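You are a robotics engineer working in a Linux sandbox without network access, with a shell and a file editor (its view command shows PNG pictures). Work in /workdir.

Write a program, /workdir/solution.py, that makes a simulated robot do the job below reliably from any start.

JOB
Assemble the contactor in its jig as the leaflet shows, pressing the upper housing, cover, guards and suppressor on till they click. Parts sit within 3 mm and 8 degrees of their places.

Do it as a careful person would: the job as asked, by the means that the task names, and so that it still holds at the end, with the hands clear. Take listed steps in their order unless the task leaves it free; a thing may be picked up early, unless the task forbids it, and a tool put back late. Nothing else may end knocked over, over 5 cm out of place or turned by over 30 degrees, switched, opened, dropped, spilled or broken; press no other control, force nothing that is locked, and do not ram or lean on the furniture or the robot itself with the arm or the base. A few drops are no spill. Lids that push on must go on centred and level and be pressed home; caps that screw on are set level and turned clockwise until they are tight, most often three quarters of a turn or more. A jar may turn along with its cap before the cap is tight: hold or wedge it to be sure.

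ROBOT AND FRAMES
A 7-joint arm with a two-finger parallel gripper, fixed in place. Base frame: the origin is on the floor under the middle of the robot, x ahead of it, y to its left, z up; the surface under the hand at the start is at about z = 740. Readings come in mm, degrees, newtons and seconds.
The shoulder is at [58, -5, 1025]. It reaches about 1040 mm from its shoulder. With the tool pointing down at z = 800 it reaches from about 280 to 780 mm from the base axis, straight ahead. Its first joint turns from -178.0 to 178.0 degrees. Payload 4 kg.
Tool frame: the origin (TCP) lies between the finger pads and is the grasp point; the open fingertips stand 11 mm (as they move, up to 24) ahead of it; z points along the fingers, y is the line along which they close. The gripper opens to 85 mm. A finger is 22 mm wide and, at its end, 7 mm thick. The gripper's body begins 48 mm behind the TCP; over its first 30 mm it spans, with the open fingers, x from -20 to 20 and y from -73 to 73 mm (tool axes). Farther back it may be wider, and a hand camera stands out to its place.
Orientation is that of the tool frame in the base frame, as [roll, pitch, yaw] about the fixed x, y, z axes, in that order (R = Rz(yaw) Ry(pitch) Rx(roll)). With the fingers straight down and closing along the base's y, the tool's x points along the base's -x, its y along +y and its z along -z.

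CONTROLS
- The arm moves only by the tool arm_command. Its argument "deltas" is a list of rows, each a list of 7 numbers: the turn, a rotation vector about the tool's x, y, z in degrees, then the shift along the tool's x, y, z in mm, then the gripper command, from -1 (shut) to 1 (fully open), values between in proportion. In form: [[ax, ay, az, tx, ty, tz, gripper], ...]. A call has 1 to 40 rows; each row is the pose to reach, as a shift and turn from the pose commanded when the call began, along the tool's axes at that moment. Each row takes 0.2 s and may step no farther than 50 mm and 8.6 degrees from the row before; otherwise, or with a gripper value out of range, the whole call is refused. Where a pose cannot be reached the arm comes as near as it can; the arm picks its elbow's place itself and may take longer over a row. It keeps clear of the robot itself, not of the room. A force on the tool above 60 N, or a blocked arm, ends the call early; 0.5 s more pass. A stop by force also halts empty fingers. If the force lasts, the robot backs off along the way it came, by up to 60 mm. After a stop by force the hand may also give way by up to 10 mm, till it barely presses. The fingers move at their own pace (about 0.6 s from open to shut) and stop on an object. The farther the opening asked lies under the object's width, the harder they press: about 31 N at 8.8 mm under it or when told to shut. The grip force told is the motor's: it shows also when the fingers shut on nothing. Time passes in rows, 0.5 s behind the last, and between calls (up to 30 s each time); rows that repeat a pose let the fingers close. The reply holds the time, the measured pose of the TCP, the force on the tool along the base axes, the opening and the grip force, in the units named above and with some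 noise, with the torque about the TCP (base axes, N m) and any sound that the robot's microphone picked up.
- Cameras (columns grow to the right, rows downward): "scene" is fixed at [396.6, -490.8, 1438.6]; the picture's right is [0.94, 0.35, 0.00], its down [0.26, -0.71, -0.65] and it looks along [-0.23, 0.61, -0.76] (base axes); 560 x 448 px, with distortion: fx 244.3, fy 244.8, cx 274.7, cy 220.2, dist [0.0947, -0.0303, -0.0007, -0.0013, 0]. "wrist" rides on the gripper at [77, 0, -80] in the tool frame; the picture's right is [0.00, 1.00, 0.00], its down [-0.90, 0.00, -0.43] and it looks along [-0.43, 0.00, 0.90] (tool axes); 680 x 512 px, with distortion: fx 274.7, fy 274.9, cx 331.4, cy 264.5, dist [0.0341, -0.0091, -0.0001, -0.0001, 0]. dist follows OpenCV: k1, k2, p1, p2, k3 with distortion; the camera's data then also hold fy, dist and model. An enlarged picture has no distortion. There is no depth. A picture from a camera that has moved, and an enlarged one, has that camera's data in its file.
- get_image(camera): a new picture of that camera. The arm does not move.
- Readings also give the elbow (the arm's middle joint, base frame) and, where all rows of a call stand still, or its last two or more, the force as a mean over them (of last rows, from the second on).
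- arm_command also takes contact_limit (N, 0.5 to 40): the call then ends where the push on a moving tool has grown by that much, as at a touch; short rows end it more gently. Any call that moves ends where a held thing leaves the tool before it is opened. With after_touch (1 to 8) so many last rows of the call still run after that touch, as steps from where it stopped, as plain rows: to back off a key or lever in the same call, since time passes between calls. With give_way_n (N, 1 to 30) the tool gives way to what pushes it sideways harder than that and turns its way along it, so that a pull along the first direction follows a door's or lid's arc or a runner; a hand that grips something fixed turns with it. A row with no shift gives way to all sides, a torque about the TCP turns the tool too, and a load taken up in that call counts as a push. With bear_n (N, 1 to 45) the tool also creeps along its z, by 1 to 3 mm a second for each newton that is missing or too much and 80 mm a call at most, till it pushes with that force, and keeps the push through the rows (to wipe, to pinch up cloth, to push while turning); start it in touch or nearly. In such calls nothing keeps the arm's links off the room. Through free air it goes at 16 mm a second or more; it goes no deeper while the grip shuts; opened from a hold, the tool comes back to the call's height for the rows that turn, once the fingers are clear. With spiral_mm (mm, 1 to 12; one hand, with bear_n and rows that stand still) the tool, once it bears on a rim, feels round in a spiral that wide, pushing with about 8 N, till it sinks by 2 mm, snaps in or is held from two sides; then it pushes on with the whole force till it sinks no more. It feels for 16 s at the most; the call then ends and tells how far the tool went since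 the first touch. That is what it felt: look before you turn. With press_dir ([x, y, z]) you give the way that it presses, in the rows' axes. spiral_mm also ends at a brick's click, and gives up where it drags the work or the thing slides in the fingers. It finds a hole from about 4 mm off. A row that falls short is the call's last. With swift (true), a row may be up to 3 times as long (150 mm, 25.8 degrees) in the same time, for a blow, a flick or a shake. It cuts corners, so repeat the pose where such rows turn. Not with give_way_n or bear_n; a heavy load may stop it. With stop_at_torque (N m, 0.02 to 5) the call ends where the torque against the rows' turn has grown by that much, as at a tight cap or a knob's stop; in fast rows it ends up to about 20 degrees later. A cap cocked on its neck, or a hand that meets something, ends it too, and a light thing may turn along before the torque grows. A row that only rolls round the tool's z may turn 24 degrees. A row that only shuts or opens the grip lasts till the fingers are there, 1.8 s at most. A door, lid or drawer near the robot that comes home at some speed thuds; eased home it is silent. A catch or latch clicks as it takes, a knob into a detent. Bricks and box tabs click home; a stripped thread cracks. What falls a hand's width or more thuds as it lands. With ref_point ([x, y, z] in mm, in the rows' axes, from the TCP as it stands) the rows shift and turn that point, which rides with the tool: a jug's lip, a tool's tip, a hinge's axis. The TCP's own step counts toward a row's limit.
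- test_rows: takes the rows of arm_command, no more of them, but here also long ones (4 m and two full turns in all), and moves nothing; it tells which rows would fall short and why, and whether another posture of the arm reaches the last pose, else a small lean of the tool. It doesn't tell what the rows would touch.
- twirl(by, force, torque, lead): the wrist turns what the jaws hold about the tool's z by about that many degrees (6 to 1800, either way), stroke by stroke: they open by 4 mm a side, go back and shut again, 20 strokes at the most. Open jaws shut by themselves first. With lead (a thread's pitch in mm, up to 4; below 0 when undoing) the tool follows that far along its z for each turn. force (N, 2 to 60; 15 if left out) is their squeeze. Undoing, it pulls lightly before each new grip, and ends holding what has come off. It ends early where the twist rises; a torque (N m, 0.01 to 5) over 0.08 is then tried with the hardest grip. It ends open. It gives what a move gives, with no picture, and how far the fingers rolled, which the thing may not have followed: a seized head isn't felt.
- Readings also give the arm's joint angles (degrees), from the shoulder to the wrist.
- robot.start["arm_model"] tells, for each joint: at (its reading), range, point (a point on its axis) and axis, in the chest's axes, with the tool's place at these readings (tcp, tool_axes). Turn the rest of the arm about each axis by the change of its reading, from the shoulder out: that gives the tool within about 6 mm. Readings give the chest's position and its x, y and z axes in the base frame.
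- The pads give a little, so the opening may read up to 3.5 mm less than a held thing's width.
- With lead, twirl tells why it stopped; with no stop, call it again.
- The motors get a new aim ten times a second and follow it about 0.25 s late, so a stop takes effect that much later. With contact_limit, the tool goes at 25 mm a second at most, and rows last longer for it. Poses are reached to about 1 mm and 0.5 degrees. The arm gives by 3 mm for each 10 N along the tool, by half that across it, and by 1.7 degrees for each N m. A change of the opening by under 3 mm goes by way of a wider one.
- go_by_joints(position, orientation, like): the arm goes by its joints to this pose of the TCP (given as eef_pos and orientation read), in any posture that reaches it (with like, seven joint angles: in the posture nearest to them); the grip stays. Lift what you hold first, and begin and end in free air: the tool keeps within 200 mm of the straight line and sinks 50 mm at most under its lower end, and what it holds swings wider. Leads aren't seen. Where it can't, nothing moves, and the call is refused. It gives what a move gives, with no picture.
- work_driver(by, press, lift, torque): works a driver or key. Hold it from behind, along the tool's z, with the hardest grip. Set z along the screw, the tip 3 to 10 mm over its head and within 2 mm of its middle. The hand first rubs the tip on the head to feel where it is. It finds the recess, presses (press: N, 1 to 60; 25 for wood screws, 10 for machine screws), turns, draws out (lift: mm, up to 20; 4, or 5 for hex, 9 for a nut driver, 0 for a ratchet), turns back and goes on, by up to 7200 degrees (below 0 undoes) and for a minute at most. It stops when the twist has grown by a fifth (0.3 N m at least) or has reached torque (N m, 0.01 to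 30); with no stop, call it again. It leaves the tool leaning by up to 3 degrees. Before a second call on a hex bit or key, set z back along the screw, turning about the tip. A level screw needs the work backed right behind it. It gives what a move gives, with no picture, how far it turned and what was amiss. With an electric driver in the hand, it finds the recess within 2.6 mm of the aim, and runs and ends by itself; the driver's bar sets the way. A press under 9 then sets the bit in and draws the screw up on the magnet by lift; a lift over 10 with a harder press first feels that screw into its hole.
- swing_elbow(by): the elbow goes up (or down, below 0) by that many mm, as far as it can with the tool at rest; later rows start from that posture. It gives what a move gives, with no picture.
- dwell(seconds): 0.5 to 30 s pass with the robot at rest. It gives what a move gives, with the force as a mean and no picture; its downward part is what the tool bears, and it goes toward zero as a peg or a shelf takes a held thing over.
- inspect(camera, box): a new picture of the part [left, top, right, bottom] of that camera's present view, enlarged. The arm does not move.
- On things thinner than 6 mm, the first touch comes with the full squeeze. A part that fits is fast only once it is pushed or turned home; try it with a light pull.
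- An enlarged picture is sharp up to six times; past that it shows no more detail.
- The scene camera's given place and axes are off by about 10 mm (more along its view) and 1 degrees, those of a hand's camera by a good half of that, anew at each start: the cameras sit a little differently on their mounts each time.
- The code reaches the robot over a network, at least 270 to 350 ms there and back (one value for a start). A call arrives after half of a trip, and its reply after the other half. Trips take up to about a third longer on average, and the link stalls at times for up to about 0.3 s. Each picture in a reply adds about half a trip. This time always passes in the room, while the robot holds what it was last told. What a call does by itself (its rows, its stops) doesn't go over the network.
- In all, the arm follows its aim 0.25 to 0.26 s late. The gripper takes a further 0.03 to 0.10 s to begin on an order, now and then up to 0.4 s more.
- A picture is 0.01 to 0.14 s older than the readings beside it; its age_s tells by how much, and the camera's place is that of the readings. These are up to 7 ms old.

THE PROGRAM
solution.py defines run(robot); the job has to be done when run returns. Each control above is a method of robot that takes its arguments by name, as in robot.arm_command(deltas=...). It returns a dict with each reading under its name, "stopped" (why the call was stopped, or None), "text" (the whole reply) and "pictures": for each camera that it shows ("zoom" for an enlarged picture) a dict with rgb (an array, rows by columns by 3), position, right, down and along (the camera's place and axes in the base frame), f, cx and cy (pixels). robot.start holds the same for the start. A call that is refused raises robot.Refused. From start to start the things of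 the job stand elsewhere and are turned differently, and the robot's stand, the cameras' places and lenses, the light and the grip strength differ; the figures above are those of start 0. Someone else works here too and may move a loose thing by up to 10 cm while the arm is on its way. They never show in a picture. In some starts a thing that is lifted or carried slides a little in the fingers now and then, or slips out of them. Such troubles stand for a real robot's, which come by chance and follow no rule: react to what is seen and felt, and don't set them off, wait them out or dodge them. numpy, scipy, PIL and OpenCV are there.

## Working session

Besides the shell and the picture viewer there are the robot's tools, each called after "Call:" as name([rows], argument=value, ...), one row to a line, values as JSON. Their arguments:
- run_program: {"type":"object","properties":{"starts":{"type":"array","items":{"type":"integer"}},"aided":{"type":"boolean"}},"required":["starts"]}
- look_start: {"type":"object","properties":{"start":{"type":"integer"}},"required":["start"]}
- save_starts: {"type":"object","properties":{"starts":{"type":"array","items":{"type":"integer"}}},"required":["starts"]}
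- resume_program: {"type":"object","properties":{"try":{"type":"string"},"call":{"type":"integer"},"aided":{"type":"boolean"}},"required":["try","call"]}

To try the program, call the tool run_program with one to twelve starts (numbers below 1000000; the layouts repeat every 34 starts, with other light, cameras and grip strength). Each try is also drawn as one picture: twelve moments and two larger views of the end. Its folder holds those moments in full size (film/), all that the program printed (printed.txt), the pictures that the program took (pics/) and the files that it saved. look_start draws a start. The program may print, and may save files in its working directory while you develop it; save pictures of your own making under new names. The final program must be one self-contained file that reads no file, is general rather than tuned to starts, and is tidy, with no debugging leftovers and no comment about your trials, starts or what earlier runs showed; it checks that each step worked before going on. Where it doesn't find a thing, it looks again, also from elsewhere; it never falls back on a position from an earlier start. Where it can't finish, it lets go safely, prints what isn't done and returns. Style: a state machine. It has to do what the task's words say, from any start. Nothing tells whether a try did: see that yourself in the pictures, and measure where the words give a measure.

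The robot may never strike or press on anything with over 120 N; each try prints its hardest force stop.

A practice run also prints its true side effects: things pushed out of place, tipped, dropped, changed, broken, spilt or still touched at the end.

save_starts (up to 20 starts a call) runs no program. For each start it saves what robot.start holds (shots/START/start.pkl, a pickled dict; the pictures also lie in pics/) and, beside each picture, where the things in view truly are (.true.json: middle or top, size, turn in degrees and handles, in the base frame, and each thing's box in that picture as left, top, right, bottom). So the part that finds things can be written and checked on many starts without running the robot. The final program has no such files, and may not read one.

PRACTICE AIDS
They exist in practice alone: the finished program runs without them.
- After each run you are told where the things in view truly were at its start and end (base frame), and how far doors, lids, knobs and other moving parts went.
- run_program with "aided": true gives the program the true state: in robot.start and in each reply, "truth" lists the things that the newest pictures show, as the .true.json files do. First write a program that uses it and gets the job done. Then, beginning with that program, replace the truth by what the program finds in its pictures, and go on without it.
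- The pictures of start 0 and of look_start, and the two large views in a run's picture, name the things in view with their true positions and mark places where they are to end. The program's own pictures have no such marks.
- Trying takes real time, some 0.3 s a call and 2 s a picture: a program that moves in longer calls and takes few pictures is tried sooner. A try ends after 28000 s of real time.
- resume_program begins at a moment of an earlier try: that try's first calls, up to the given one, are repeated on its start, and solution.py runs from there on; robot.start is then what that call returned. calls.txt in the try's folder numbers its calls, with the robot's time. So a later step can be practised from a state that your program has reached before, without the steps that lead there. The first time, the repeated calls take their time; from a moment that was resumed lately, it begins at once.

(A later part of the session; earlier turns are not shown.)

```bash
cd /workdir && cat src/5_plan.py
```

```text
# ---------------------------------------------------------------- the hand's room and reach

DOWN = pose(rx=180)
SHOULDER, WRIST_TO_TCP = np.array([58.0, 0.0, 1025.0]), 309.5
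UPPER_ARM, FOREARM = 420.8, 314.4
WIDEST = 85.0
SAFE_HEIGHT = 58            # above the table: clear of every loose part


def tool_pose(place, yaw, pitch=0):
    """The tool pointing down with its camera toward yaw; pitch swings the fingers to the camera's side."""
    return pose(place, rz=yaw) @ DOWN @ pose(ry=pitch)


def wrist_of(T):
    return T[..., :3, 3] - WRIST_TO_TCP * T[..., :3, 2] - SHOULDER


def yaw_of(T):
    return math.degrees(math.atan2(T[1, 0] + T[0, 1], T[0, 0] - T[1, 1]))


def twist_of(T):
    """The yaw of a tool pose, counted from the arm's own direction."""
    return wrap(yaw_of(T) - heading(wrist_of(T)))


def swing_of(T):
    """The lean of a tool pose, as a level rotation vector."""
    axis = np.array([T[1, 2], -T[0, 2], 0])
    return unit(axis) * math.atan2(norm(axis), -T[2, 2])


def reachable(T, spare=0.0):
    wrist = wrist_of(T)
    span = norm(wrist)
    if not 265 + spare < span < 722 - spare or math.hypot(*wrist[:2]) < 250 + spare:
        return False
    drop = math.acos((span ** 2 + FOREARM ** 2 - UPPER_ARM ** 2) / (2 * span * FOREARM)) - math.asin(wrist[2] / span)
    forearm = np.r_[unit(wrist[:2]) * math.cos(drop), -math.sin(drop)]
    return forearm @ T[:3, 2] > math.cos(math.radians(105)) and abs(twist_of(T)) < 166 - spare / 3


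def between(A, B, pitch=40.0, sweep=7.5):
    """Poses on the straight way from A to B, turning the way round that the wrist allows."""
    swing_a, swing_b = swing_of(A), swing_of(B)
    yaw_a, yaw_b = twist_of(A) + heading(wrist_of(A)), twist_of(B) + heading(wrist_of(B))
    turn = abs(yaw_b - yaw_a) + math.degrees(norm(swing_b - swing_a))
    count = max(1, math.ceil(norm(B[:3, 3] - A[:3, 3]) / pitch), math.ceil(turn / sweep))
    poses = []
    for t in np.arange(1, count + 1) / count:
        T = tool_pose(A[:3, 3] + t * (B[:3, 3] - A[:3, 3]), yaw_a + t * (yaw_b - yaw_a))
        poses.append(twisted(T, np.r_[0, 0, 0, swing_a + t * (swing_b - swing_a)], T[:3, 3]))
    return poses


def hand_boxes(shut, opened):
    """The room that one half (y > 0) of the hand sweeps between two openings, as low and high corners."""
    tip, out = fingertip(shut), opened / 2
    return np.array([[(-11, shut / 2, tip - 38), (11, out + 7, tip)],
                     [(-8, shut / 2, tip - 50), (8, out + 13, tip - 7.5)],
                     [(-17, 0, -50), (17, out + 36, fingertip(opened) - 30)],
                     [(-24, 0, -80), (24, max(out + 36, 50), -44)],
                     [(-52, 0, -WRIST_TO_TCP), (52, 62, -74)],
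                     [(20, 0, -110), (99, 26, -66)],
                     [(-74, 0, -200), (114, 30, -84)]], float)


def box_corners(boxes):
    """The outer corners of both halves of the hand."""
    return np.stack([boxes[:, [0, 0, 1, 1] * 2, 0], boxes[:, [1] * 8, 1] * ([1] * 4 + [-1] * 4),
                     boxes[:, [0, 1] * 4, 2]], -1).reshape(-1, 3)


class Obstacles:
    """The skins of things on the table, for telling how near the hand comes to them."""

    def __init__(self, bodies, level):
        self.level = level
        self.skins = [apply(T, shape.skin).astype(np.float32) for shape, T in bodies]
        self.doubt = [8.0 if shape is LEAFLET else 0.0 for shape, _ in bodies]
        self.middles = np.array([apply(T, shape.middle) for shape, T in bodies])
        self.radii = np.array([shape.radius for shape, _ in bodies])

    @staticmethod
    def _gaps(points, boxes):
        points = np.array([points[:, 0], np.abs(points[:, 1]), points[:, 2]])
        outside = np.maximum(np.maximum(boxes[:, 0, :, None] - points, points - boxes[:, 1, :, None]), 0)
        return np.sqrt(np.square(outside).sum(1).min(0))

    def clearance(self, T, boxes, enough=4.0, every=1):
        """The least distance from the boxes of the hand to the table or a thing; no more than enough."""
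        least = min(enough, apply(T, box_corners(boxes))[:, 2].min() - self.level)
        back, boxes = inv(T).astype(np.float32), boxes.astype(np.float32)
        gaps = self._gaps(apply(back, self.middles), boxes) - self.radii - self.doubt
        for i in np.argsort(gaps):
            if least <= 0 or gaps[i] > least:
                break
            points = self.skins[i][::every] @ back[:3, :3].T + back[:3, 3]
            points = points[points[:, 2] < boxes[:, 1, 2].max() + self.doubt[i] + least]
            if len(points):
                least = min(least, float(self._gaps(points, boxes).min()) - self.doubt[i])
        return least


def route(start, goal, obstacles, boxes):
    """Poses from start to goal: up, across at the lowest height that is free, and down again."""
    def in_reach(T):
        wrist = wrist_of(T)
        radius = math.hypot(*wrist[:2])
        allowed = np.clip(radius, 255, math.sqrt(max(722 ** 2 - wrist[2] ** 2, 0)))
        return shifted(T, np.r_[unit(wrist[:2]) * (allowed - radius), 0])

    def raised(T, floor):
        return in_reach(shifted(T, max(0, floor - apply(T, box_corners(boxes))[:, 2].min()) * UP))

    short = norm(goal[:2, 3] - start[:2, 3]) < 25 and norm(turn_between(start, goal)) < 15
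    for height in ([0] if short else []) + list(range(SAFE_HEIGHT, 330, 15)):
        first, last = raised(start, obstacles.level + height), raised(goal, obstacles.level + height)
        margin = 10 if height else 4
        if all(obstacles.clearance(in_reach(T), boxes, margin, 3) >= margin for T in [first] + between(first, last, 20)):
            break
    stops = [start, first, *(in_reach(T) for T in between(first, last, 35, 7)), goal]
    return [T for a, b in zip(stops, stops[1:]) if not np.allclose(a, b, atol=0.01) for T in between(a, b)] or [goal]


# ---------------------------------------------------------------- grasps and plans

@dataclass(eq=False)
class Grasp:
    tool: np.ndarray        # the tool's pose in the part's frame
    width: float


def pinches(kind, axis, angle, most):
    """The best ways to pinch a part along one of its axes, coming from one direction round that axis.

    They are given as the tool's poses in the part's frame, the widths and the costs.
    """
    u, v = (k for k in range(3) if k != axis)
    stride = 2 if kind.shape.radius > 40 else 1
    filled = np.moveaxis(kind.filled, axis, 2)[::stride, ::stride]
    iu, iv = np.nonzero(filled.any(2))
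    high = np.where(filled[iu, iv], kind.axes[axis] + 0.5, -99).max(1)
    low = np.where(filled[iu, iv], kind.axes[axis] - 0.5, 99).min(1)
    ahead, closing, cells = np.zeros(3), np.eye(3)[axis], np.zeros((len(iu), 3))
    ahead[[u, v]] = math.sin(math.radians(angle)), -math.cos(math.radians(angle))
    cells[:, u], cells[:, v] = kind.axes[u][iu * stride], kind.axes[v][iv * stride]
    side = np.cross(closing, ahead)
    depth, offset = cells @ ahead, (cells - kind.centre) @ side
    moments = np.c_[np.ones(len(depth)), depth, offset, depth ** 2, offset ** 2]
    found = []
    for middle in np.arange(-12, 13) * 1.25 * stride:
        near, beside, under = (np.abs(offset - middle) < half for half in (20, 12.5, 10.5))
        if not under.any():
            continue
        tips = np.arange(depth[beside].min() + 2.5, min(depth[beside].max() + 3, depth[near].min() + 30), stride)
        swept = beside & (depth < tips[:, None] + 2 * stride - 0.1)
        outer, inner = np.where(swept, high, -99).max(1), np.where(swept, low, 99).min(1)
        sums = (under & (depth < tips[:, None]) & (high > outer[:, None] - 1.1) & (low < inner[:, None] + 1.1)) @ moments
        area, mean = sums[:, 0] * stride ** 2, sums[:, 1:] / np.maximum(sums[:, :1], 1)
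        tall, broad = np.sqrt(12 * np.abs(mean[:, 2:] - mean[:, :2] ** 2) + 1).T
        cost = (12 / np.minimum(tall, 12) + 12 / np.minimum(broad, 14) + 30 / np.clip(area, 1, 120)
                + 0.1 * np.abs(mean[:, 1]) + 0.05 * np.abs(mean[:, 1] - middle) + 0.01 * (tips - tips[:1])
                + 0.15 * np.maximum(0, tips - mean[:, 0] - 8))
        rows = np.c_[cost, np.full(len(tips), middle), tips, inner, outer]
        found.append(rows[(area >= 14) & (outer - inner > 4) & (outer - inner < 70)])
    rows = np.concatenate(found)
    cost, middle, tip, a, b = rows[np.argsort(rows[:, 0])[:most]].T
    tools = np.tile(np.eye(4), (len(cost), 1, 1))
    tools[:, :3, :3] = np.c_[side, closing, ahead]
    tools[:, :3, 3] = np.c_[kind.centre @ side + middle, (a + b) / 2, tip - fingertip(b - a - 1)] @ [side, closing, ahead]
    return np.r_[tools, tools * [-1, -1, 1, 1]], np.tile(b - a, 2), np.tile(cost, 2)


class Grasps:
    """The grasps of a kind of part: those from above, or those from all round."""

    def __init__(self, kind, all_round):
        ways = (itertools.product(range(3), [*range(0, 360, 10), *range(45, 360, 90)], [None]) if all_round
                else itertools.product(range(2), (-20, -10, 0, 10, 20), [220]))
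        found = [pinches(kind, *way) for way in ways]
        if kind.shape.see_through and not all_round:
            found += [(pose(rz=a) @ tools, *rest) for a in (30, 60) for tools, *rest in found]
        self.tools, self.widths, self.costs = (np.concatenate(column) for column in zip(*found))
        self.grasp = functools.cache(lambda i: Grasp(self.tools[i], self.widths[i]))

    def leans(self, T):
        return np.degrees(np.arccos(np.clip(-self.tools[:, :3, 2] @ T[2, :3], -1, 1)))

    def above_table(self, T, level):
        """Which grasps keep the hand off the table, and not too slanted, with the part in the pose T."""
        good = self.leans(T) < 56
        for width in np.unique(self.widths[good]):
            some = np.flatnonzero(good & (self.widths == width))
            up = T[2] @ self.tools[some]
            good[some] = (up[:, :3] @ box_corners(hand_boxes(width, width + 12)).T).min(1) + up[:, 3] > level + 1.9
        return good


grasps_of = functools.cache(Grasps)


@dataclass
class Plan:
    """How to move a part from where it lies to a goal: its seat, or a place on the table."""
    grasp: Grasp
    opening: float          # of the fingers as they come down
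    goal: np.ndarray
    final: bool
    cost: float
    gap: float = 0.0        # how far above the seat the fingers have to let go


RELEASE = 6.0               # by how much the fingers open to let a part go in its seat
STANDOFF = 45.0             # from how far the hand comes straight at a part


def backed(T, by):
    return T @ pose((0, 0, -by))


def gripped(T, planned):
    """A part's pose T in the tool's frame, once the pads have centred and squared it as planned."""
    off = T @ inv(planned)
    return pose((off[0, 3], 0, off[2, 3]), ry=turn_between(planned, T)[1]) @ planned


class Planner:
    """Finds the cheapest way to get a loose part nearer to the seat that is next."""

    def __init__(self, bench):
        self.bench, self.step, self.kind = bench, bench.step, bench.step.kind
        self.assembly = Obstacles(bench.fixed(), bench.level)
        self.seats = [bench.seat() @ twin for twin in self.kind.twins]
        self._seating = functools.cache(self._seating)
        self.obstacles = None

    def plan(self, thing, like=None, only_direct=False):
        """The best plan for a part, or None; an earlier plan for it is kept if it still serves."""
        self.obstacles = Obstacles(self.bench.bodies(but=thing), self.bench.level)
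        if like and like.final and lean(thing.pose[:3, 2]) < 5:
            taking = self._taking(like.grasp, thing.pose)
            if taking and taking[1] >= like.opening:
                return like
        return self._direct(thing.pose) or (None if only_direct else self._detour(thing))

    def _taking(self, grasp, T, spare=0):
        """The cost and the opening for a grasp of the part in the pose T on the table; None if it is barred."""
        tool = T @ grasp.tool
        if all(reachable(P, spare) for P in (tool, backed(tool, STANDOFF), shifted(tool, STANDOFF * UP))):
            for extra, play in ((0, 14), (0.7, 9), (2, 6)):
                opening = min(grasp.width + play, WIDEST)
                room = self.obstacles.clearance(tool, hand_boxes(grasp.width, opening))
                if room > 1.3:
                    return extra + 0.3 * max(0, 3 - room) + (twist_of(tool) / 170) ** 4, opening
        return None

    def _seating(self, grasp):
        """The cost, goal and gap for putting the part into its seat with a grasp; None if it is barred."""
        boxes, options = hand_boxes(grasp.width, grasp.width + RELEASE), []
        for goal in self.seats:
            tool = goal @ grasp.tool
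            if tool[2, 2] < -0.9 and reachable(tool) and reachable(shifted(tool, 70 * UP)):
                for gap in (0, 1.5, 3) if self.step.entry > 5 and not self.step.click else (0,):
                    room = self.assembly.clearance(shifted(tool, gap * UP), boxes)
                    if room > 0.9:
                        options.append(((twist_of(tool) / 150) ** 2 + 0.4 * gap + 1.2 * max(0, 2.5 - room), goal, gap))
                    if room > 2.5:
                        break
        return min(options, key=lambda option: option[0], default=None)

    def _direct(self, T):
        """The plan that takes the part from the pose T straight to its seat."""
        grasps, best = grasps_of(self.kind, False), None
        costs = grasps.costs + 0.12 * grasps.leans(np.eye(4)) + 0.02 * grasps.leans(T)
        for i in sorted(np.flatnonzero(grasps.above_table(T, self.bench.level)), key=costs.item):
            if best and costs[i] >= best.cost - 0.15:
                break
            seating = reachable(T @ grasps.tools[i]) and self._seating(grasps.grasp(i))
            if seating and (best is None or costs[i] + seating[0] < best.cost):
                taking = self._taking(grasps.grasp(i), T)
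                if taking and (best is None or costs[i] + seating[0] + taking[0] < best.cost):
                    best = Plan(grasps.grasp(i), taking[1], seating[1], True, costs[i] + seating[0] + taking[0], seating[2])
        return best

    def _stages(self):
        """The rests, sorted by the number of further turns that it takes to get the part upright from them."""
        grasps = grasps_of(self.kind, True)
        fits = [[grasps.above_table(rest @ twin, 0) for twin in self.kind.twins[:2]] for rest in self.kind.rests]
        order = [0]
        for done in order:
            order += [i for i in range(len(fits)) if i not in order and any((fits[i][0] & f).any() for f in fits[done])]
        return order

    def _moves(self, T, level, rest):
        """The ways to get a part from the pose T into a rest, cheapest first: cost, grasp and new lie."""
        grasps, moves = grasps_of(self.kind, True), []
        for twin in self.kind.twins[:2 if rest else 1]:
            lie = self.kind.rests[rest] @ twin
            costs = grasps.costs + (grasps.leans(T) / 35) ** 2 + (grasps.leans(lie) / 35) ** 2
            some = sorted(np.flatnonzero(grasps.above_table(T, level) & grasps.above_table(lie, 0)), key=costs.item)
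            moves += [(costs[i], grasps.grasp(i), lie) for i in some[:200] + some[200::1 + len(some) // 400]]
        return sorted(moves, key=lambda move: move[0])

    def _detour(self, thing):
        """The plan that sets the part down where, and so that, it is easier to take."""
        clearings = self.bench.clearings(thing)
        for stage, rest in enumerate(self._stages):
            best, goals = None, {}
            for cost, grasp, lie in self._moves(thing.pose, self.bench.level, rest):
                if best and cost >= best.cost - 0.5:
                    break
                taking = self._taking(grasp, thing.pose)
                if taking and (best is None or cost + taking[0] < best.cost - 0.3):
                    if id(lie) not in goals:
                        goals[id(lie)] = self._goals(lie, stage, clearings)
                    goal = self._putting(grasp, goals[id(lie)], stage)
                    if goal is not None:
                        best = Plan(grasp, taking[1], goal, False, cost + taking[0])
            if best:
                return best
        return None

    def _goals(self, lie, stage, clearings):
        """The poses on the table from which a part that lies so can be turned further upright."""
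        goals = [pose(place, rz=yaw) @ lie for place in clearings for yaw in range(0, 360, 30)]
        onward = [move[1] for rest in self._stages[:stage] for move in self._moves(lie, 0, rest)[:24]]
        return [T for T in goals if not stage or any(self._taking(grasp, T, 15) for grasp in onward)]

    def _putting(self, grasp, goals, stage):
        """The handiest of the goals for setting the part down with a grasp."""
        for goal in sorted(goals, key=lambda T: abs(twist_of(T @ grasp.tool))):
            tool = goal @ grasp.tool
            if (reachable(tool, 15) and reachable(backed(tool, STANDOFF), 15)
                    and self.obstacles.clearance(tool, hand_boxes(grasp.width, grasp.width + 20), 1.3) >= 1.3
                    and (stage or self._direct(goal))):
                return goal
        return None
```

```bash
cd /workdir && cat src/7_job.py; cat dev/build.py dev/lib.py dev/summ.py; ls dev runs
```

```text
# ---------------------------------------------------------------- the state machine

State = enum.Enum('State', 'FIND_JIG CALIBRATE SURVEY CHOOSE MEASURE SEEK PICK PUT_DOWN AIM INSERT WITHDRAW PRESS '
                           'RELEASE CHECK RECOVER FINISH GIVE_UP DONE')


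class Stopped(Exception):
    """The arm did not get where it was sent, or the part left the hand on the way."""


WIDE_BOX = (60, 60, 620, 380)
# Views of the jig for calibration: distance, yaw, pitch and the angle off the picture's middle.
CALIBRATION = ((230, 0, 0, 25), (230, -80, 0, 5), (230, -150, 0, 5), (330, -90, 20, 0), (230, 0, 25, 0),
               (230, 80, 0, 5), (230, 150, 0, 5))
IN_HAND = (3, 0.3, 3, 0.6, 10, 0.6)     # how far a held part may have slid, in the tool's axes
UNMOVED = (0.6, 0.3, 0.05, 0.6, 3, 0.6)
SEATED = (1.5, 1.5, 0.3, 0.5, 0.5, 3)
ATTEMPTS = 10


class Job:
    """Each state is a method that does its work and returns the state that follows."""

    def __init__(self, robot):
        self.arm = Arm(robot)
        self.eye = Eye(robot, self.arm)
        self.jig = self.bench = self.planner = self.thing = self.plan = None
        self.held = None        # the held part's pose in the tool's frame
        self.place = None       # where a lost part is to be looked for first
        self.attempts = self.surveys = self.stops = 0
        self.reason = ''

    def run(self):
        state = State.FIND_JIG
        while state is not State.DONE:
            state = self.advance(state)

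    def advance(self, state):
        try:
            return getattr(self, state.name.lower())()
        except (Stopped, self.arm.robot.Refused):
            return State.DONE if state in (State.FINISH, State.GIVE_UP) else State.RECOVER

    def fail(self, reason):
        self.reason = reason
        return State.GIVE_UP

    def travel(self, goal, opening=None):
        """Carry the hand, and what it holds, over everything to a pose."""
        arm = self.arm
        if self.held is None:
            arm.opening = arm.opening if opening is None else opening
            boxes = hand_boxes(min(arm.opening, arm.width), max(arm.opening, arm.width))
        else:
            corners = around(self.thing.kind.shape, self.held)
            corners[:, 1] = np.abs(corners[:, 1])
            boxes = np.r_[hand_boxes(arm.width, arm.width), [[corners.min(0) * (1, 0, 1), corners.max(0)]]]
        obstacles = Obstacles(self.bench.bodies(but=None if self.held is None else self.thing), self.bench.level)
        if not arm.go(route(arm.tool, goal, obstacles, boxes)) or (self.held is not None and not self.holds()):
            raise Stopped

    def vantage(self, place, distance, yaw, pitch, aside):
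        """The free pose within reach that is nearest to the given one for looking at a place."""
        obstacles = Obstacles(self.bench.bodies(), self.bench.level)
        azimuth = heading(place - SHOULDER)
        changes = itertools.product((1, 1.25, 1.6), (0, 0.5, 1), range(-40, 61, 5))
        for farther, turn, slant in sorted(changes, key=lambda c: 80 * c[0] + 20 * c[1] + abs(c[2])):
            T = self.eye.vantage(place, farther * distance, yaw + turn * wrap(azimuth - yaw), pitch + slant, aside)
            if reachable(T, 15) and obstacles.clearance(T, hand_boxes(0, WIDEST), 15) >= 15:
                return T
        raise Stopped

    def overlook(self, place, distance):
        """A picture of the table round a place, from as nearly above it as the arm reaches."""
        self.travel(self.vantage(place, distance, heading(self.bench.jig[:, 1]), 9.5, 16), WIDEST)
        return self.eye.picture((161, 57, 501, 313))

    def find_jig(self):
        for yaw in (0, 25, -25, 50, -50):
            T = pose(rz=yaw) @ tool_pose((560, 0, 1080), 0, 20)
            self.arm.go_by_joints(T)
            self.arm.grip(WIDEST)
            self.jig = find_jig(self.eye.picture(WIDE_BOX))
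            if self.jig is not None:
                self.bench = Bench(self.jig)
                return State.CALIBRATE
        return self.fail('the jig was not found')

    def calibrate(self):
        arm, eye, shots = self.arm, self.eye, []
        azimuth, jig = heading(self.jig[:3, 3] - SHOULDER), self.jig
        for distance, yaw, pitch, aside in CALIBRATION:
            self.travel(eye.vantage(jig[:3, 3] + 10 * UP, distance, azimuth + yaw, pitch, aside))
            view = eye.look(around(JIG, jig, 12))
            shots.append((arm.tool, view))
        found = calibrate(shots, eye.mount, jig)
        found = found and calibrate(shots, *found[:2])
        if not found or found[2] > 0.8:
            self.attempts += 1
            return State.FIND_JIG if self.attempts < 3 else self.fail('the camera could not be calibrated on the jig')
        eye.mount, self.bench, self.attempts = found[0], Bench(found[1]), 0
        self.travel(tool_pose(np.r_[apply(found[1], (0, -70, 0))[:2], 1080], azimuth, 20))
        self.bench.find_leaflet(eye.picture(WIDE_BOX))
        return State.SURVEY

    def survey(self):
        """Look over the whole work area; each time from other places."""
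        bench, shift = self.bench, (self.surveys % 2) * np.array([-60, -50, 0])
        self.surveys += 1
        if self.surveys > 8:
            return self.fail(f'the {bench.step.kind.name} was not found')
        places = [apply(bench.jig, shift + (x * way, y, 0)) for y, way in ((135, 1), (-50, -1), (-235, 1))
                  for x in (-250, 0, 250)]
        bench.sighted = []
        bench.read([self.overlook(place, 330) for place in places])
        return State.CHOOSE

    def choose(self):
        bench = self.bench
        if len(bench.seated) == len(STEPS):
            return State.FINISH
        self.attempts += 1
        if self.attempts > ATTEMPTS:
            return self.fail(f'the {bench.step.kind.name} could not be put in')
        things = bench.loose(bench.step.kind)
        if not things:
            return State.SURVEY
        self.planner = Planner(bench)
        plans = [(self.planner.plan(thing, only_direct=True), thing) for thing in things if sure(thing)]
        self.plan, self.thing = min((pair for pair in plans if pair[0]), key=lambda pair: pair[0].cost,
                                    default=(None, things[0]))
        return State.MEASURE

    def hover(self):
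        """Where the hand waits before it comes straight at the part."""
        tool = self.thing.pose @ self.plan.grasp.tool
        tip = apply(tool, (0, 0, fingertip(self.plan.opening)))[2]
        top = around(*self.thing.body)[:, 2].max()
        return backed(tool, min(max(self.bench.level + SAFE_HEIGHT + 2 - tip, top + 22 - tip) / -tool[2, 2], 70))

    def measure(self):
        """Look closely at the part until there is a plan and the hand stands ready for it."""
        bench, thing, views = self.bench, self.thing, []
        from_above = thing.kind.shape.see_through       # seen aslant, the turns of a spring are easily mixed up
        for turn in (0, 70, -70, 0):
            if self.plan and not from_above:
                self.travel(self.hover(), self.plan.opening)
            else:
                self.travel(self.vantage(thing.middle, 185, heading(thing.middle - SHOULDER) + turn, 0,
                                         25 * from_above), WIDEST)
            views.append(self.eye.look(around(*thing.body, 10)))
            found = relocate(views[-2:], thing, bench.level, bench.bodies(but=thing))
            bench.forget(thing)
            if not sure(found):
                self.place = thing.middle
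                return State.SEEK
            self.thing = thing = found
            bench.add([thing])
            self.plan = self.planner.plan(thing, like=self.plan)
            if self.plan and (from_above or norm(self.hover()[:3, 3] - self.arm.tool[:3, 3]) < 20
                              and norm(turn_between(self.hover(), self.arm.tool)) < 20):
                return State.PICK
        return State.PICK if self.plan else State.CHOOSE

    def seek(self):
        """Look round the place where a part was last known to be."""
        bench = self.bench
        view = self.overlook(np.r_[self.place[:2], bench.level], 380)
        bench.doubt(view)
        bench.read([view])
        return State.SURVEY if len(bench.loose(bench.step.kind)) < bench.needed(bench.step.kind) else State.CHOOSE

    def pick(self):
        arm, thing, grasp = self.arm, self.thing, self.plan.grasp
        tool, hover = thing.pose @ grasp.tool, self.hover()
        above = min(around(thing.kind.shape, inv(grasp.tool))[:, 2].min() - fingertip(self.plan.opening) - 3, -5)
        self.travel(hover, self.plan.opening)
        if arm.glide(backed(tool, -above), 4) and arm.settle(backed(tool, -above), 0.7) and arm.glide(tool, 4):
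            before = arm.tool
            arm.grip(0)
            if -4 < arm.width - grasp.width < 1.5:
                self.held = gripped(inv(before) @ thing.pose, inv(grasp.tool))
                self.bench.forget(thing)
                if not arm.glide(shifted(arm.tool, 25 * UP)):
                    raise Stopped
                return State.AIM if self.plan.final else State.PUT_DOWN
            arm.grip(self.plan.opening)
        arm.glide(hover)
        self.place = thing.middle
        return State.SEEK

    def holds(self):
        return abs(self.arm.width - self.plan.grasp.width) < 5

    def see_held(self, view):
        """Measure how the part lies in the hand; False if it is not to be seen there."""
        kind, tool = self.thing.kind, self.arm.tool
        expected = tool @ self.held
        T = fit([view], kind.shape, expected, UNMOVED, tool[:3, :3], reach=2)
        unmoved = Thing(kind, T, grade([view], kind.shape, T))
        moved = polish([view], kind, expected, IN_HAND, tool[:3, :3], tries=((2, 0, 0), (0, 0, 3)))
        found = moved if moved.score > unmoved.score + 0.05 else unmoved
        self.held = inv(tool) @ found.pose
        return sure(found)

    def put_down(self):
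        arm, goal, shape = self.arm, self.plan.goal, self.thing.kind.shape
        self.travel(shifted(goal @ inv(self.held), 20 * UP))
        self.see_held(self.eye.look(around(shape, arm.tool @ self.held, 6)))
        arm.settle(shifted(goal @ inv(self.held), 8 * UP), 2)
        arm.glide(shifted(arm.tool, -12 * UP), 2)
        arm.relax()
        self.thing.pose, self.held = arm.tool @ self.held, None
        arm.grip(min(self.plan.grasp.width + 20, WIDEST))
        arm.glide(backed(arm.tool, 35))
        self.bench.add([self.thing])
        self.plan = self.planner.plan(self.thing)
        return State.MEASURE

    def seat(self):
        """Where the part in hand goes, turned as planned."""
        return self.bench.seat() @ inv(self.planner.seats[0]) @ self.plan.goal

    def over_seat(self, height):
        """The tool's pose with the held part so high above its seat."""
        return shifted(self.seat() @ inv(self.held), height * UP)

    def height(self):
        """How far the held part is above its seat."""
        return (self.arm.tool @ self.held)[2, 3] - self.bench.seat()[2, 3]

    def aim(self):
        """Hold the part over the assembly and measure both in one picture."""
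        arm, bench, shape = self.arm, self.bench, self.thing.kind.shape
        self.travel(self.over_seat(bench.top() + 10 - bench.seat()[2, 3]))
        view = self.eye.look(np.r_[around(shape, arm.tool @ self.held, 4), around(shape, bench.seat(), 6)])
        self.see_held(view)
        bench.measure_host(view, [(shape, arm.tool @ self.held)])
        return State.INSERT

    def home(self):
        return self.height() < self.plan.gap + 1.6

    def insert(self):
        """Lower the part into its seat, and feel for the seat if it stops on a rim."""
        arm, step = self.arm, self.bench.step
        arm.clicked = False
        arm.settle(self.over_seat(self.height()), 0.8)
        if arm.glide(self.over_seat(step.entry + 2.5), 4):
            arm.settle(self.over_seat(step.entry + 2))
            arm.glide(shifted(arm.tool, ((self.plan.gap or -1.5) - self.height()) * UP), 5)
        if not self.home() and not self.plan.gap:
            arm.bear(10, 8)
        if not self.home() and not (step.click and self.height() < 3.5):
            arm.bear(8, 2, spiral_mm=2.5)
        if step.click and self.height() < 3.5:
            return State.PRESS
        return State.RELEASE if self.home() else State.WITHDRAW

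    def withdraw(self):
        """Lift a part that did not go in, to aim again."""
        self.attempts += 1
        self.arm.relax()
        self.arm.glide(shifted(self.arm.tool, (self.bench.step.entry + 6 - self.height()) * UP))
        return State.AIM

    def press(self):
        for force in (10, 20, 32, 45):
            if not self.arm.clicked:
                self.arm.bear(force)
        return State.RELEASE

    def release(self):
        """Let go, and draw the fingers out without taking anything along."""
        arm = self.arm
        arm.relax()
        self.thing.pose, self.held = arm.tool @ self.held, None
        tip = apply(arm.tool, (0, 0, fingertip(arm.width)))[2]
        clear = shifted(arm.tool, (max(self.bench.top(), around(*self.thing.body)[:, 2].max()) + 12 - tip) * UP)
        arm.grip(self.plan.grasp.width + RELEASE)
        arm.rest()
        arm.glide(clear, 2.5)
        return State.CHECK

    def check(self):
        """See that the part sits in its seat, if need be from several sides."""
        arm, bench, kind = self.arm, self.bench, self.thing.kind
        seat, yaw = self.seat(), yaw_of(arm.tool)
        arm.opening = WIDEST
        arm.go(between(arm.tool, shifted(arm.tool, 25 * UP)))
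        for turn in (0, 90, -90):
            if turn:
                self.travel(self.vantage(apply(seat, kind.shape.middle), 170, yaw + turn, 0, 0))
            view = self.eye.look(around(kind.shape, seat, 6))
            found = polish([view], kind, seat, SEATED, blockers=bench.fixed(), tries=((1, 0, 0), (0, 1, 0)))
            if sure(found):
                bench.seated.append(found)
                self.attempts = 0
                return State.CHOOSE
        self.place = seat[:3, 3]
        return State.SEEK

    def recover(self):
        """After a stop on the way: see whether the part is still held, get clear and start afresh."""
        arm = self.arm
        self.stops += 1
        if self.stops > 25:
            return self.fail('the arm was stopped too often')
        arm.rest(1)
        if self.held is not None and not self.holds():
            self.place, self.held = apply(arm.tool, (0, 0, 20)), None
            return State.SEEK
        high = shifted(arm.tool, max(0, TABLE + 240 - arm.tool[2, 3]) * UP)
        arm.go(list(itertools.takewhile(reachable, between(arm.tool, high, 20))))
        arm.go_by_joints(pose(rz=heading(arm.tool[:, 3])) @ tool_pose((520, 0, TABLE + 290), 0))
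        if self.held is not None:
            return State.AIM if self.plan.final else State.PUT_DOWN
        return State.CHOOSE if self.surveys else State.FIND_JIG

    def finish(self):
        self.travel(tool_pose(np.r_[apply(self.bench.jig, (0, -120, 0))[:2], 1020], 0))
        print('The contactor is assembled.')
        return State.DONE

    def give_up(self):
        print(f'Not done: {self.reason}.')
        return State.DONE


def run(robot):
    Job(robot).run()
import glob,sys,argparse,pickle,base64
ap=argparse.ArgumentParser(); ap.add_argument('--final',action='store_true'); ap.add_argument('--stop',type=int,default=99); ap.add_argument('--resume'); ap.add_argument('--step',type=int); ap.add_argument('--extra'); ap.add_argument('--limit',type=int,default=2400); ap.add_argument('--tries',type=int,default=2)
a=ap.parse_args()
src=''.join(open(f).read() for f in sorted(glob.glob('/workdir/src/[1-9]_*.py')))
if not a.final:
    res=None; call=0
    if a.resume:
        ck=pickle.load(open(f'/workdir/runs/{a.resume}/ck.pkl','rb')); call=min(n for n,c in ck.items() if c['step']==a.step)
        res=base64.b64encode(pickle.dumps(ck[call])).decode(); print('resume at call',call)
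    src+=f'\nLIMIT={a.limit}\nTRIES={a.tries}\nSTOP={a.stop}\nRESUME={res!r}\nCALL0={call}\n'+open('/workdir/dev/wrap.py').read()
    if a.extra: src+=open(a.extra).read()
open('/workdir/solution.py','w').write(src); compile(src,'s','exec'); print(len(src.split('\n')),'lines')
import sys,glob,pickle,os,time
sys.path.insert(0,'/workdir/dev')
_src=''.join(open(f).read() for f in sorted(glob.glob('/workdir/src/[1-9]_*.py')))
open('/workdir/dev/sol.py','w').write(_src)
from sol import *
from mont import mont
np.set_printoptions(precision=2,suppress=True,linewidth=200)
MOUNT0=pose([77,0,-80.2],-25.48,0,90)
def toolT(v): return pose(v['eef_pos'],*v['orientation'])
def cast_of(rgb):
    c=np.percentile(rgb.reshape(-1,3),75,axis=0); return c/c[1]
def draw(view,items,blockers=(),im=None,gamma=0.7,crop=None,up=1):
    if im is None: im=np.ascontiguousarray((255*(view.rgb[...,::-1]/255.)**gamma).astype(np.uint8))
    if up!=1: im=cv2.resize(im,None,fx=up,fy=up,interpolation=cv2.INTER_CUBIC)
    for it in items:
        sh,T=it[:2]; col=it[2] if len(it)>2 else (0,0,255)
        p,a,c,w=visible_edges(view,sh,T,blockers)
        for (u,v),ww in zip((view.project(p)+.5)*up-.5,w):
            cv2.circle(im,(int(round(u*16)),int(round(v*16))),14,col if ww>.31 else (255,120,0),-1,cv2.LINE_AA,4)
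    if crop is not None:
        sh,T=items[0][:2]; c=apply(T,sh.middle); u,v=view.project(c)*up; h=(sh.radius*1.05+crop)*view.scale(c)*up
        im=cv2.getRectSubPix(im,(int(2*h),int(2*h)),(float(u),float(v)))
    return im
def runviews(run):
    V=pickle.load(open(f'/workdir/runs/{run}/views.pkl','rb')); out={}
    F=sorted(glob.glob(f'/workdir/runs/{run}/pics/*_zoom.png'),key=lambda x:int(os.path.basename(x).split('_')[0]))
    if len(F)>len(V): F=F[-len(V):]
    for (n,v),f in zip(V.items(),F):
        f=[f]
        w=View(dict(rgb=np.ascontiguousarray(cv2.imread(f[0])[...,::-1]),f=v['f'],cx=v['cx'],cy=v['cy']),v['camera'],v['cast'],fingers(v['tool'],v['width'])); w.info=v; w.n=n; out[n]=w
    return out
import sys,re,glob
# one line per run: per part: states beyond the nominal ones, final height, scores
for pat in sys.argv[1:]:
  for d in sorted(glob.glob(f'/workdir/runs/{pat}*'),key=lambda d:int(d.split('start')[-1])):
    L=open(d+'/log.txt').read().split('\n'); out=[]; cur=None; h=None; ev=[]; sc=[]
    for l in L:
        m=re.match(r'== (\w+) step (\w+) ?([a-z ]*) \(',l)
        if m:
            st=m.group(1)
            if st=='RELEASE': ev.append('h%s'%h)
            elif st not in('CHOOSE','MEASURE','PICK','AIM','INSERT','CHECK','PRESS','FIND_JIG','CALIBRATE'): ev.append(st)
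            continue
        m=re.search(r'part \[\s*(\S+)\s+(\S+)\s+(\S+)\s*\]',l)
        if m: h='%.1f'%float(m.group(3))
        if 'spiral_mm' in l: ev.append('spiral')
        elif "'bear_n'" in l and "'bear_n': 2}" not in l: ev.append('b'+re.search(r"'bear_n': (\d+)",l).group(1))
        if 'heard' in l: ev.append(re.search(r'heard: ([^|]*)',l).group(1).strip())
        if 'stopped' in l and 'as much as was asked' not in l: ev.append('STOP(%s)'%l.split('stopped')[1][:50])
        if l.startswith('relocated'): sc.append(re.search(r' (\d\.\d\d) ',l).group(1)[1:])
        if l.startswith('held'):
            s=[float(x) for x in re.search(r'slid \[([^\]]*)\]',l).group(1).split()]; r=[float(x) for x in re.search(r'\] \[([^\]]*)\]',l).group(1).split()]
            sc.append('H'+re.search(r'grade (\S+)',l).group(1)[1:])
            if max(map(abs,s))>1 or max(map(abs,r))>3: ev.append('SLID%s/%.0f'%([round(x,1) for x in s],max(r,key=abs)))
        if l.startswith('seated'):
            m=re.match(r'seated ([a-z ]+) (\S+)',l); out.append('%s[%s S%s] %s'%(m.group(1)[:4],' '.join(sc),m.group(2)[1:],' '.join(ev))); ev=[]; sc=[]
    print('##',d.split('/')[-1],'; '.join(out),'|| left:',' '.join(sc),' '.join(ev))
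dev:
base.py
build.py
cal.pkl
cal0.pkl
ed.py
good_022.py
lib.py
mont.py
rect.py
show.sh
side.py
sol.py
summ.py
t1.py
t10.py
t11.py
t12.py
t13.py
t14.py
t15.py
t16.py
t17.py
t18.py
t19.py
t2.py
t3.py
t4.py
t5.py
t6.py
t7.py
t8.py
t9.py
tune.py
wrap.py

runs:
002_start1
003_start0
004_start0
005_start0
007_start0
008_start0
009_start0
010_start0
011_start0
011_start1
011_start10
011_start5
011_start6
011_start9
012_start0
013_start0
014_start0
015_start0
016_start0
017_start0
018_start0
019_start0
020_start0
021_start0
022_start0
022_start1
022_start10
022_start2
022_start5
022_start7
```

```bash
cd /workdir && cat dev/wrap.py dev/t18.py dev/side.py dev/show.sh dev/ed.py dev/mont.py; ls runs/022_start10 runs/022_start10/pics | head -40; ls shots | head -40; df -h /workdir | tail -1
```

```text
# ================= development wrapper =================
import pickle as _pk, time as _time, base64 as _b64, traceback as _tb
np.set_printoptions(precision=2, suppress=True, linewidth=200)
_LOG = open('log.txt', 'w'); _T0 = _time.time(); _J = None
def log(*a):
    print(*a, file=_LOG, flush=True)
def pstr(T):
    return '%s r%s' % (T[:3, 3], Rotation.from_matrix(T[:3, :3]).as_euler('xyz', degrees=True).round(1))
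def jstr(T):
    return pstr(inv(_J.bench.jig) @ T) if _J and _J.bench else pstr(T)
class _Rob:
    def __init__(s, r): s.r = r; s.start = r.start; s.Refused = r.Refused; s.n = CALL0; s.truth = None; s.pic = 0
    def __getattr__(s, name):
        def f(**kw):
            s.n += 1
            rep = getattr(s.r, name)(**kw)
            if name == 'inspect':
                s.truth = rep.get('truth'); s.pic = s.n; log('   %d inspect' % s.n, kw['box'])
            elif name != 'dwell' or 'heard' in rep['text']:
                T = pose(rep['eef_pos'], *rep['orientation'])
                extra = [l for l in rep['text'].split('\n') if l.split(':')[0] not in ('clock','eef_pos','orientation','wrist_force','wrist_torque','gripper_width','grip_force','joint angles','elbow','chest position','chest axes','mean force',"joints allow a turn about the tool's z of") and not l.startswith('truth')]
                h = ''
                if _J and _J.held is not None and _J.plan.final:
                    d = inv(_J.bench.seat()) @ T @ _J.held; h = 'part ' + pstr(d)
                log('   %d t%.0f %s%d' % (s.n, rep['clock'], name[:3], len(kw.get('deltas', []))), {k: v for k, v in kw.items() if k in ('contact_limit', 'bear_n', 'spiral_mm')} or '',
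                    h or jstr(T), 'F', rep.get('mean force', rep['wrist_force']), 'w', rep['gripper_width'], 'g%.0f' % rep['grip_force'], ' | '.join(extra)[:150])
            return rep
        return f
def _draw(view, items, tag):
    im = np.ascontiguousarray((255 * (view.rgb[..., ::-1] / 255.) ** 0.7).astype(np.uint8))
    for sh, T, bl, col in items:
        p, a, c, w = visible_edges(view, sh, T, bl)
        for (u, v), ww in zip(view.project(p), w):
            cv2.circle(im, (int(round(u * 16)), int(round(v * 16))), 16, col if ww > .31 else (255, 120, 0), -1, cv2.LINE_AA, 4)
    cv2.imwrite('o%04d_%s.jpg' % (getattr(view, 'n', 0), tag), im)
def _truth(kind, T):
    tr = _R.truth
    if not tr: return ''
    tr = tr['things'] if isinstance(tr, dict) else tr
    m = apply(T, kind.shape.middle)
    c = [(norm(np.array(q['centre']) - m), q) for q in tr if kind.name.split()[0] in q['name'] and 'centre' in q]
    if not c: return 'truth none'
    d, q = min(c, key=lambda x: x[0])
    return 'truth-est %s yaw %.1f tilt %s' % (np.array(q['centre']) - m, wrap(2 * (q['yaw'] - heading(T[:, 0]))) / 2, q['tilt'])
def _hook(owner, name):
    def deco(f):
        orig = getattr(owner, name) if owner else globals()[name]
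        g = lambda *a, **k: f(orig, *a, **k)
        setattr(owner, name, g) if owner else globals().__setitem__(name, g)
    return deco
_VIEWS = {}
@_hook(Eye, 'picture')
def _(orig, s, box):
    v = orig(s, box); v.n = _R.pic
    _VIEWS[v.n] = dict(f=v.f, cx=v.centre[0], cy=v.centre[1], camera=v.camera, tool=s.arm.tool, width=s.arm.width, cast=s.cast, truth=_R.truth, state=_J.state.name, held=_J.held,
                       seated=[(t.kind.name, t.pose) for t in _J.bench.seated] if _J.bench else None, jig=_J.bench and _J.bench.jig, thing=_J.thing and (_J.thing.kind.name, _J.thing.pose))
    _pk.dump(_VIEWS, open('views.pkl', 'wb'))
    return v
@_hook(None, 'calibrate')
def _(orig, shots, mount, jig):
    r = orig(shots, mount, jig); log('calibrated', r and (pstr(r[0]), pstr(r[1]), '%.2f' % r[2]), 'from', pstr(jig)); return r
@_hook(Bench, 'read')
def _(orig, s, views):
    t = _time.time(); orig(s, views)
    log('read %.0fs' % (_time.time() - t), 'leaflet', jstr(s.fixtures[-1][1]))
    for k in KINDS.values():
        if s.needed(k): log('  ', k.name, s.needed(k), ' '.join('%.2f[%d,%d r%d]' % (t.score, *t.middle[:2], k.rest_of(t.pose)[0]) for t in s.sighted if t.kind is k))
    for v in views: _draw(v, [(*t.body, (), (0, 0, 255) if sure(t) else (0, 255, 255)) for t in s.loose()] + [(*b, (), (0, 255, 0)) for b in s.fixtures], 'survey')
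@_hook(None, 'relocate')
def _(orig, views, thing, level, blockers):
    r = orig(views, thing, level, blockers)
    log('relocated', r.kind.name, '%.2f' % r.score, pstr(r.pose), 'moved', r.middle - thing.middle, _truth(r.kind, r.pose))
    _draw(views[-1], [(*r.body, blockers, (0, 0, 255))], 'measure'); return r
@_hook(Job, 'see_held')
def _(orig, s, view):
    h0 = s.held; r = orig(s, view); sh = s.thing.kind.shape; T = s.arm.tool @ s.held
    log('held', r, 'slid', apply(s.held, sh.middle) - apply(h0, sh.middle), turn_between(h0, s.held), 'grade %.2f (was %.2f)' % (grade([view], sh, T), grade([view], sh, s.arm.tool @ h0)), _truth(s.thing.kind, T))
    view.items = [(sh, T, (), (0, 0, 255))]; _draw(view, view.items, 'held'); return r
@_hook(Bench, 'measure_host')
def _(orig, s, view, blockers):
    a = s.seat(); orig(s, view, blockers); log('host moved', pstr(inv(a) @ s.seat()), 'seat', jstr(s.seat()))
    _draw(view, view.items + [(*s.host(), blockers + [b for b in s.fixed() if b[1] is not s.host()[1]], (0, 255, 0))], 'held')
def _desc(p):
    T = p.grasp.tool
    return 'close %s w%.0f ahead %s cam %s tip %s open %.0f final %s gap %.1f cost %.1f' % ('xyz'[np.abs(T[:3, 1]).argmax()], p.grasp.width, T[:3, 2], T[:3, 0].round(), apply(T, (0, 0, fingertip(p.grasp.width))), p.opening, p.final, p.gap, p.cost)
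def _things(ts): return [(t.kind.name, t.pose, t.score) for t in ts]
@_hook(Job, 'run')
def _(orig, s):
    s.state = State.FIND_JIG
    if RESUME:
        c = _pk.loads(_b64.b64decode(RESUME)); s.bench = Bench(c['jig']); s.bench.fixtures[-1] = (LEAFLET, c['leaflet'])
        s.bench.seated, s.bench.sighted = ([Thing(KINDS[n], T, sc) for n, T, sc in c[k]] for k in ('seated', 'sighted'))
        s.eye.mount, s.eye.cast, s.surveys, s.state = c['mount'], c['cast'], 1, State.CHOOSE
    ck = {}
    while s.state is not State.DONE:
        if s.state is State.CHOOSE:
            b = s.bench
            ck[_R.n] = dict(jig=b.jig, leaflet=b.fixtures[-1][1], seated=_things(b.seated), sighted=_things(b.sighted), mount=s.eye.mount, cast=s.eye.cast, lens={k: (v if k != 'rgb' else v.shape) for k, v in s.eye.lens.items()}, step=len(b.seated))
            _pk.dump(ck, open('ck.pkl', 'wb'))
            if len(b.seated) >= STOP: break
        log('== %s step %s %s (%.0fs)' % (s.state.name, s.bench and len(s.bench.seated), s.bench.step.kind.name if s.bench and len(s.bench.seated) < len(STEPS) else '', _time.time() - _T0))
        if s.state is State.PICK: log('plan', _desc(s.plan))
        n = s.bench and len(s.bench.seated); was = s.state
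        seat = s.bench.seat() if was is State.CHECK else None
        s.state = s.advance(s.state)
        if _time.time() - _T0 > LIMIT or s.attempts > TRIES or s.stops > TRIES: log('dev stop'); break
        if was is State.CHECK and len(s.bench.seated) > n:
            t = s.bench.seated[-1]; log('seated', t.kind.name, '%.2f' % t.score, 'off', pstr(inv(seat) @ t.pose), 'in jig', jstr(t.pose), _truth(t.kind, t.pose))
def run(robot):
    global _J, _R
    _R = _Rob(robot)
    if RESUME:
        c = _pk.loads(_b64.b64decode(RESUME)); lens = dict(c['lens']); lens['rgb'] = np.zeros(lens['rgb'], np.uint8)
        _R.start = dict(robot.start, pictures={'wrist': lens})
        if 'eef_pos' not in _R.start: _R.start = dict(_R.dwell(seconds=0.5), pictures={'wrist': lens})
    _J = Job(_R)
    try: _J.run()
    except Exception: log(_tb.format_exc()); print(_tb.format_exc()[-600:])
    print('dev: %d seated, %d calls, %.0fs' % (len(_J.bench.seated) if _J.bench else -1, _R.n, _time.time() - _T0))
from lib import *
def bench_of(run,step=None,call=None):
    ck=pickle.load(open(f'/workdir/runs/{run}/ck.pkl','rb')); c=ck[call or max(n for n,c in ck.items() if step is None or c['step']==step)]
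    b=Bench(c['jig']); b.fixtures[-1]=(LEAFLET,c['leaflet']); b.seated,b.sighted=([Thing(KINDS[n],T,sc) for n,T,sc in c[k]] for k in ('seated','sighted')); return b
if __name__=='__main__':
    V=runviews('021_start0'); b=bench_of('021_start0')
    v=V[227]; cv2.imwrite('/tmp/m.png',mont([draw(v,[]),draw(v,[b.seated[5].body,(*b.seated[0].body,(0,255,0))],[b.seated[5].body])],2,scale=1.2))
    P=Planner(b); t=b.loose(KINDS['bridge'])[0]; P.obstacles=Obstacles(b.bodies(but=t),b.level); G=grasps_of(t.kind,True)
    here=G.above_table(t.pose,b.level); print(len(here),here.sum(),P._stages(G),[r[2,:3] for r in t.kind.rests])
    for i in np.flatnonzero(here)[::6]:
        g=G.all[i]; T=t.pose@g.tool; print(i,'xyz'[np.abs(g.tool[:3,1]).argmax()],g.width,'%.1f'%g.cost,T[:3,2],reachable(T),'%.1f'%P.obstacles.clearance(T,hand_boxes(g.width,g.width+6)),end=' | ')
@_hook(Job, 'finish')
def _(orig, s):
    for yaw in (0, 60):
        p = s.bench.jig[:3, 3] + 60 * UP
        s.travel(s.vantage(p, 190, heading(p - SHOULDER) + 180 - yaw - 20, -25, 0), WIDEST); s.eye.look(around(UPPER, s.bench.seated[5].pose, 20))
    return orig(s)
#!/bin/bash
# show.sh run from to  : compact log between patterns
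sed -n "/$2/,/$3/p" /workdir/runs/$1/log.txt | grep -v inspect | sed "s/  */ /g; s/\[ /[/g; s/{'contact_limit': \([0-9.]*\)}/c\1/; s/{'bear_n': \([0-9.]*\)}/b\1/; s/-0\. /0 /g; s/\. / /g; s/\.\]/]/g; s/ *\]/]/g; s/stopped in row \([0-9]*\): the force on the tool changed.*/TOUCH/" | cut -c1-${4:-190}
def sub(p,*pairs):
    p='/workdir/'+p; s=open(p).read()
    for a,b in zip(pairs[::2],pairs[1::2]):
        assert a in s,(p,a)
        s=s.replace(a,b)
    open(p,'w').write(s)
def cut(p,start,end,new):
    p='/workdir/'+p; s=open(p).read(); a=s.index(start); b=s.index(end,a+1) if end else len(s)
    open(p,'w').write(s[:a]+new+s[b:])
import cv2,glob,sys,numpy as np
def mont(ims,cols=3,flip=False,scale=1.0,labels=None):
    H=max(i.shape[0] for i in ims); W=max(i.shape[1] for i in ims)
    out=np.zeros((H*((len(ims)+cols-1)//cols),W*cols,3),np.uint8)
    for k,i in enumerate(ims):
        if flip: i=i[::-1,::-1]
        i=np.ascontiguousarray(i)
        if labels: cv2.putText(i,labels[k],(5,22),0,0.7,(0,0,255),2)
        out[k//cols*H:k//cols*H+i.shape[0],k%cols*W:k%cols*W+i.shape[1]]=i
    if scale!=1: out=cv2.resize(out,None,fx=scale,fy=scale,interpolation=cv2.INTER_AREA)
    return out
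if __name__=='__main__':
    import argparse
    ap=argparse.ArgumentParser(); ap.add_argument('out'); ap.add_argument('files',nargs='+'); ap.add_argument('-c',type=int,default=3); ap.add_argument('-f',action='store_true'); ap.add_argument('-s',type=float,default=1); ap.add_argument('-g',type=float,default=1)
    a=ap.parse_args()
    ims=[cv2.imread(f) for f in a.files]
    if a.g!=1: ims=[(255*(i/255.)**a.g).astype(np.uint8) for i in ims]
    cv2.imwrite(a.out,mont(ims,a.c,a.f,a.s,[f.split('/')[-1][:-4] for f in a.files]))
runs/022_start10:
calls.txt
ck.pkl
film
film.png
log.txt
o0032_survey.jpg
o0035_survey.jpg
o0038_survey.jpg
o0041_survey.jpg
o0044_survey.jpg
o0047_survey.jpg
o0050_survey.jpg
o0053_survey.jpg
o0056_survey.jpg
o0059_measure.jpg
o0067_held.jpg
o0079_measure.jpg
o0082_survey.jpg
o0085_measure.jpg
o0088_survey.jpg
o0091_measure.jpg
o0094_survey.jpg
o0097_measure.jpg
o0105_held.jpg
o0119_measure.jpg
o0127_held.jpg
o0140_measure.jpg
o0148_held.jpg
o0160_measure.jpg
o0168_held.jpg
o0180_measure.jpg
o0188_held.jpg
o0203_measure.jpg
o0211_held.jpg
o0228_measure.jpg
o0236_held.jpg
o0252_measure.jpg
o0260_held.jpg
o0271_measure.jpg
0
1
10
11
12
13
14
15
16
17
18
19
2
3
34
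35
36
37
4
5
6
7
8
9
/dev/vda        252G  2.2G   79G   3% /
```

View /workdir/start0/pics/000_scene.png

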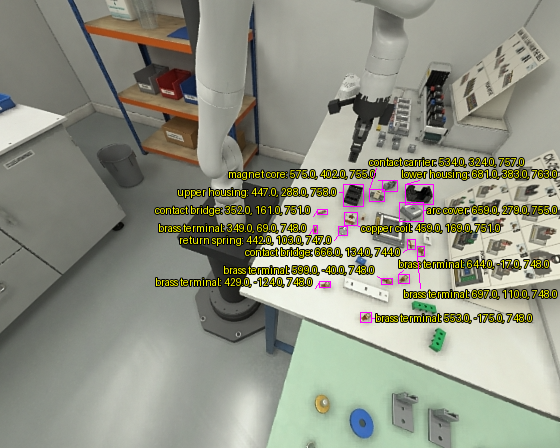

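```bash
cd /workdir && python dev/mont.py /tmp/m.png runs/022_start10/o00[3-5]*_survey.jpg -c 3 -s 0.75 && python -c "
import cv2;print(cv2.imread('/tmp/m.png').shape)"; sed -n '/^read/,/^==/p' runs/022_start10/log.txt | head -20 | cut -c1-260
```

```text
(1154, 1530, 3)
read 382s leaflet [ -2.42 190.53   0.  ] r[0. 0. 0.]
   lower housing 1 0.58[658,252 r0]
   core 1 0.55[481,373 r0] 0.49[864,-239 r2] 0.48[556,340 r3] 0.48[343,255 r2] 0.46[729,-190 r3] 0.45[823,-9 r3] 0.45[860,-212 r2] 0.45[653,289 r3] 0.43[340,234 r2] 0.43[460,381 r3] 0.42[483,333 r3] 0.41[652,202 r3] 0.39[574,45 r3] 0.37[823,189 r3] 0.37[355,22
   coil 1 0.72[582,154 r0]
   spring 1 0.65[779,320 r0]
   carrier 1 0.64[754,187 r0]
   upper housing 1 0.49[517,362 r1]
   terminal 6 0.73[416,72 r0] 0.72[727,-152 r0] 0.72[603,-133 r0] 0.71[498,26 r0] 0.66[445,-33 r0] 0.62[738,-39 r0]
   bridge 3 0.79[798,-222 r0] 0.67[501,-29 r0] 0.60[641,-40 r0]
   cover 1 0.37[649,-1 r3] 0.36[815,-62 r0] 0.35[615,150 r1] 0.30[729,208 r2]
   guard 2 0.81[551,36 r0] 0.80[717,-206 r0]
   suppressor 1 0.75[805,-10 r0]
== CHOOSE step 0 lower housing (509s)
read 11s leaflet [ -2.42 190.53   0.  ] r[0. 0. 0.]
   core 1 0.49[864,-239 r2] 0.48[358,260 r2] 0.46[729,-190 r3] 0.45[823,-9 r3] 0.45[860,-212 r2] 0.45[653,289 r3] 0.43[340,234 r2] 0.41[652,202 r3] 0.39[574,45 r3] 0.37[519,393 r2] 0.37[823,189 r3] 0.32[713,229 r3] 0.31[616,-168 r2]
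   coil 1 0.72[582,154 r0]
   spring 1 0.65[779,320 r0]
   carrier 1 0.64[754,187 r0]
   upper housing 1 0.57[507,364 r0]
   terminal 6 0.73[416,72 r0] 0.72[727,-152 r0] 0.72[603,-133 r0] 0.71[498,26 r0] 0.66[445,-33 r0] 0.62[738,-39 r0]
```

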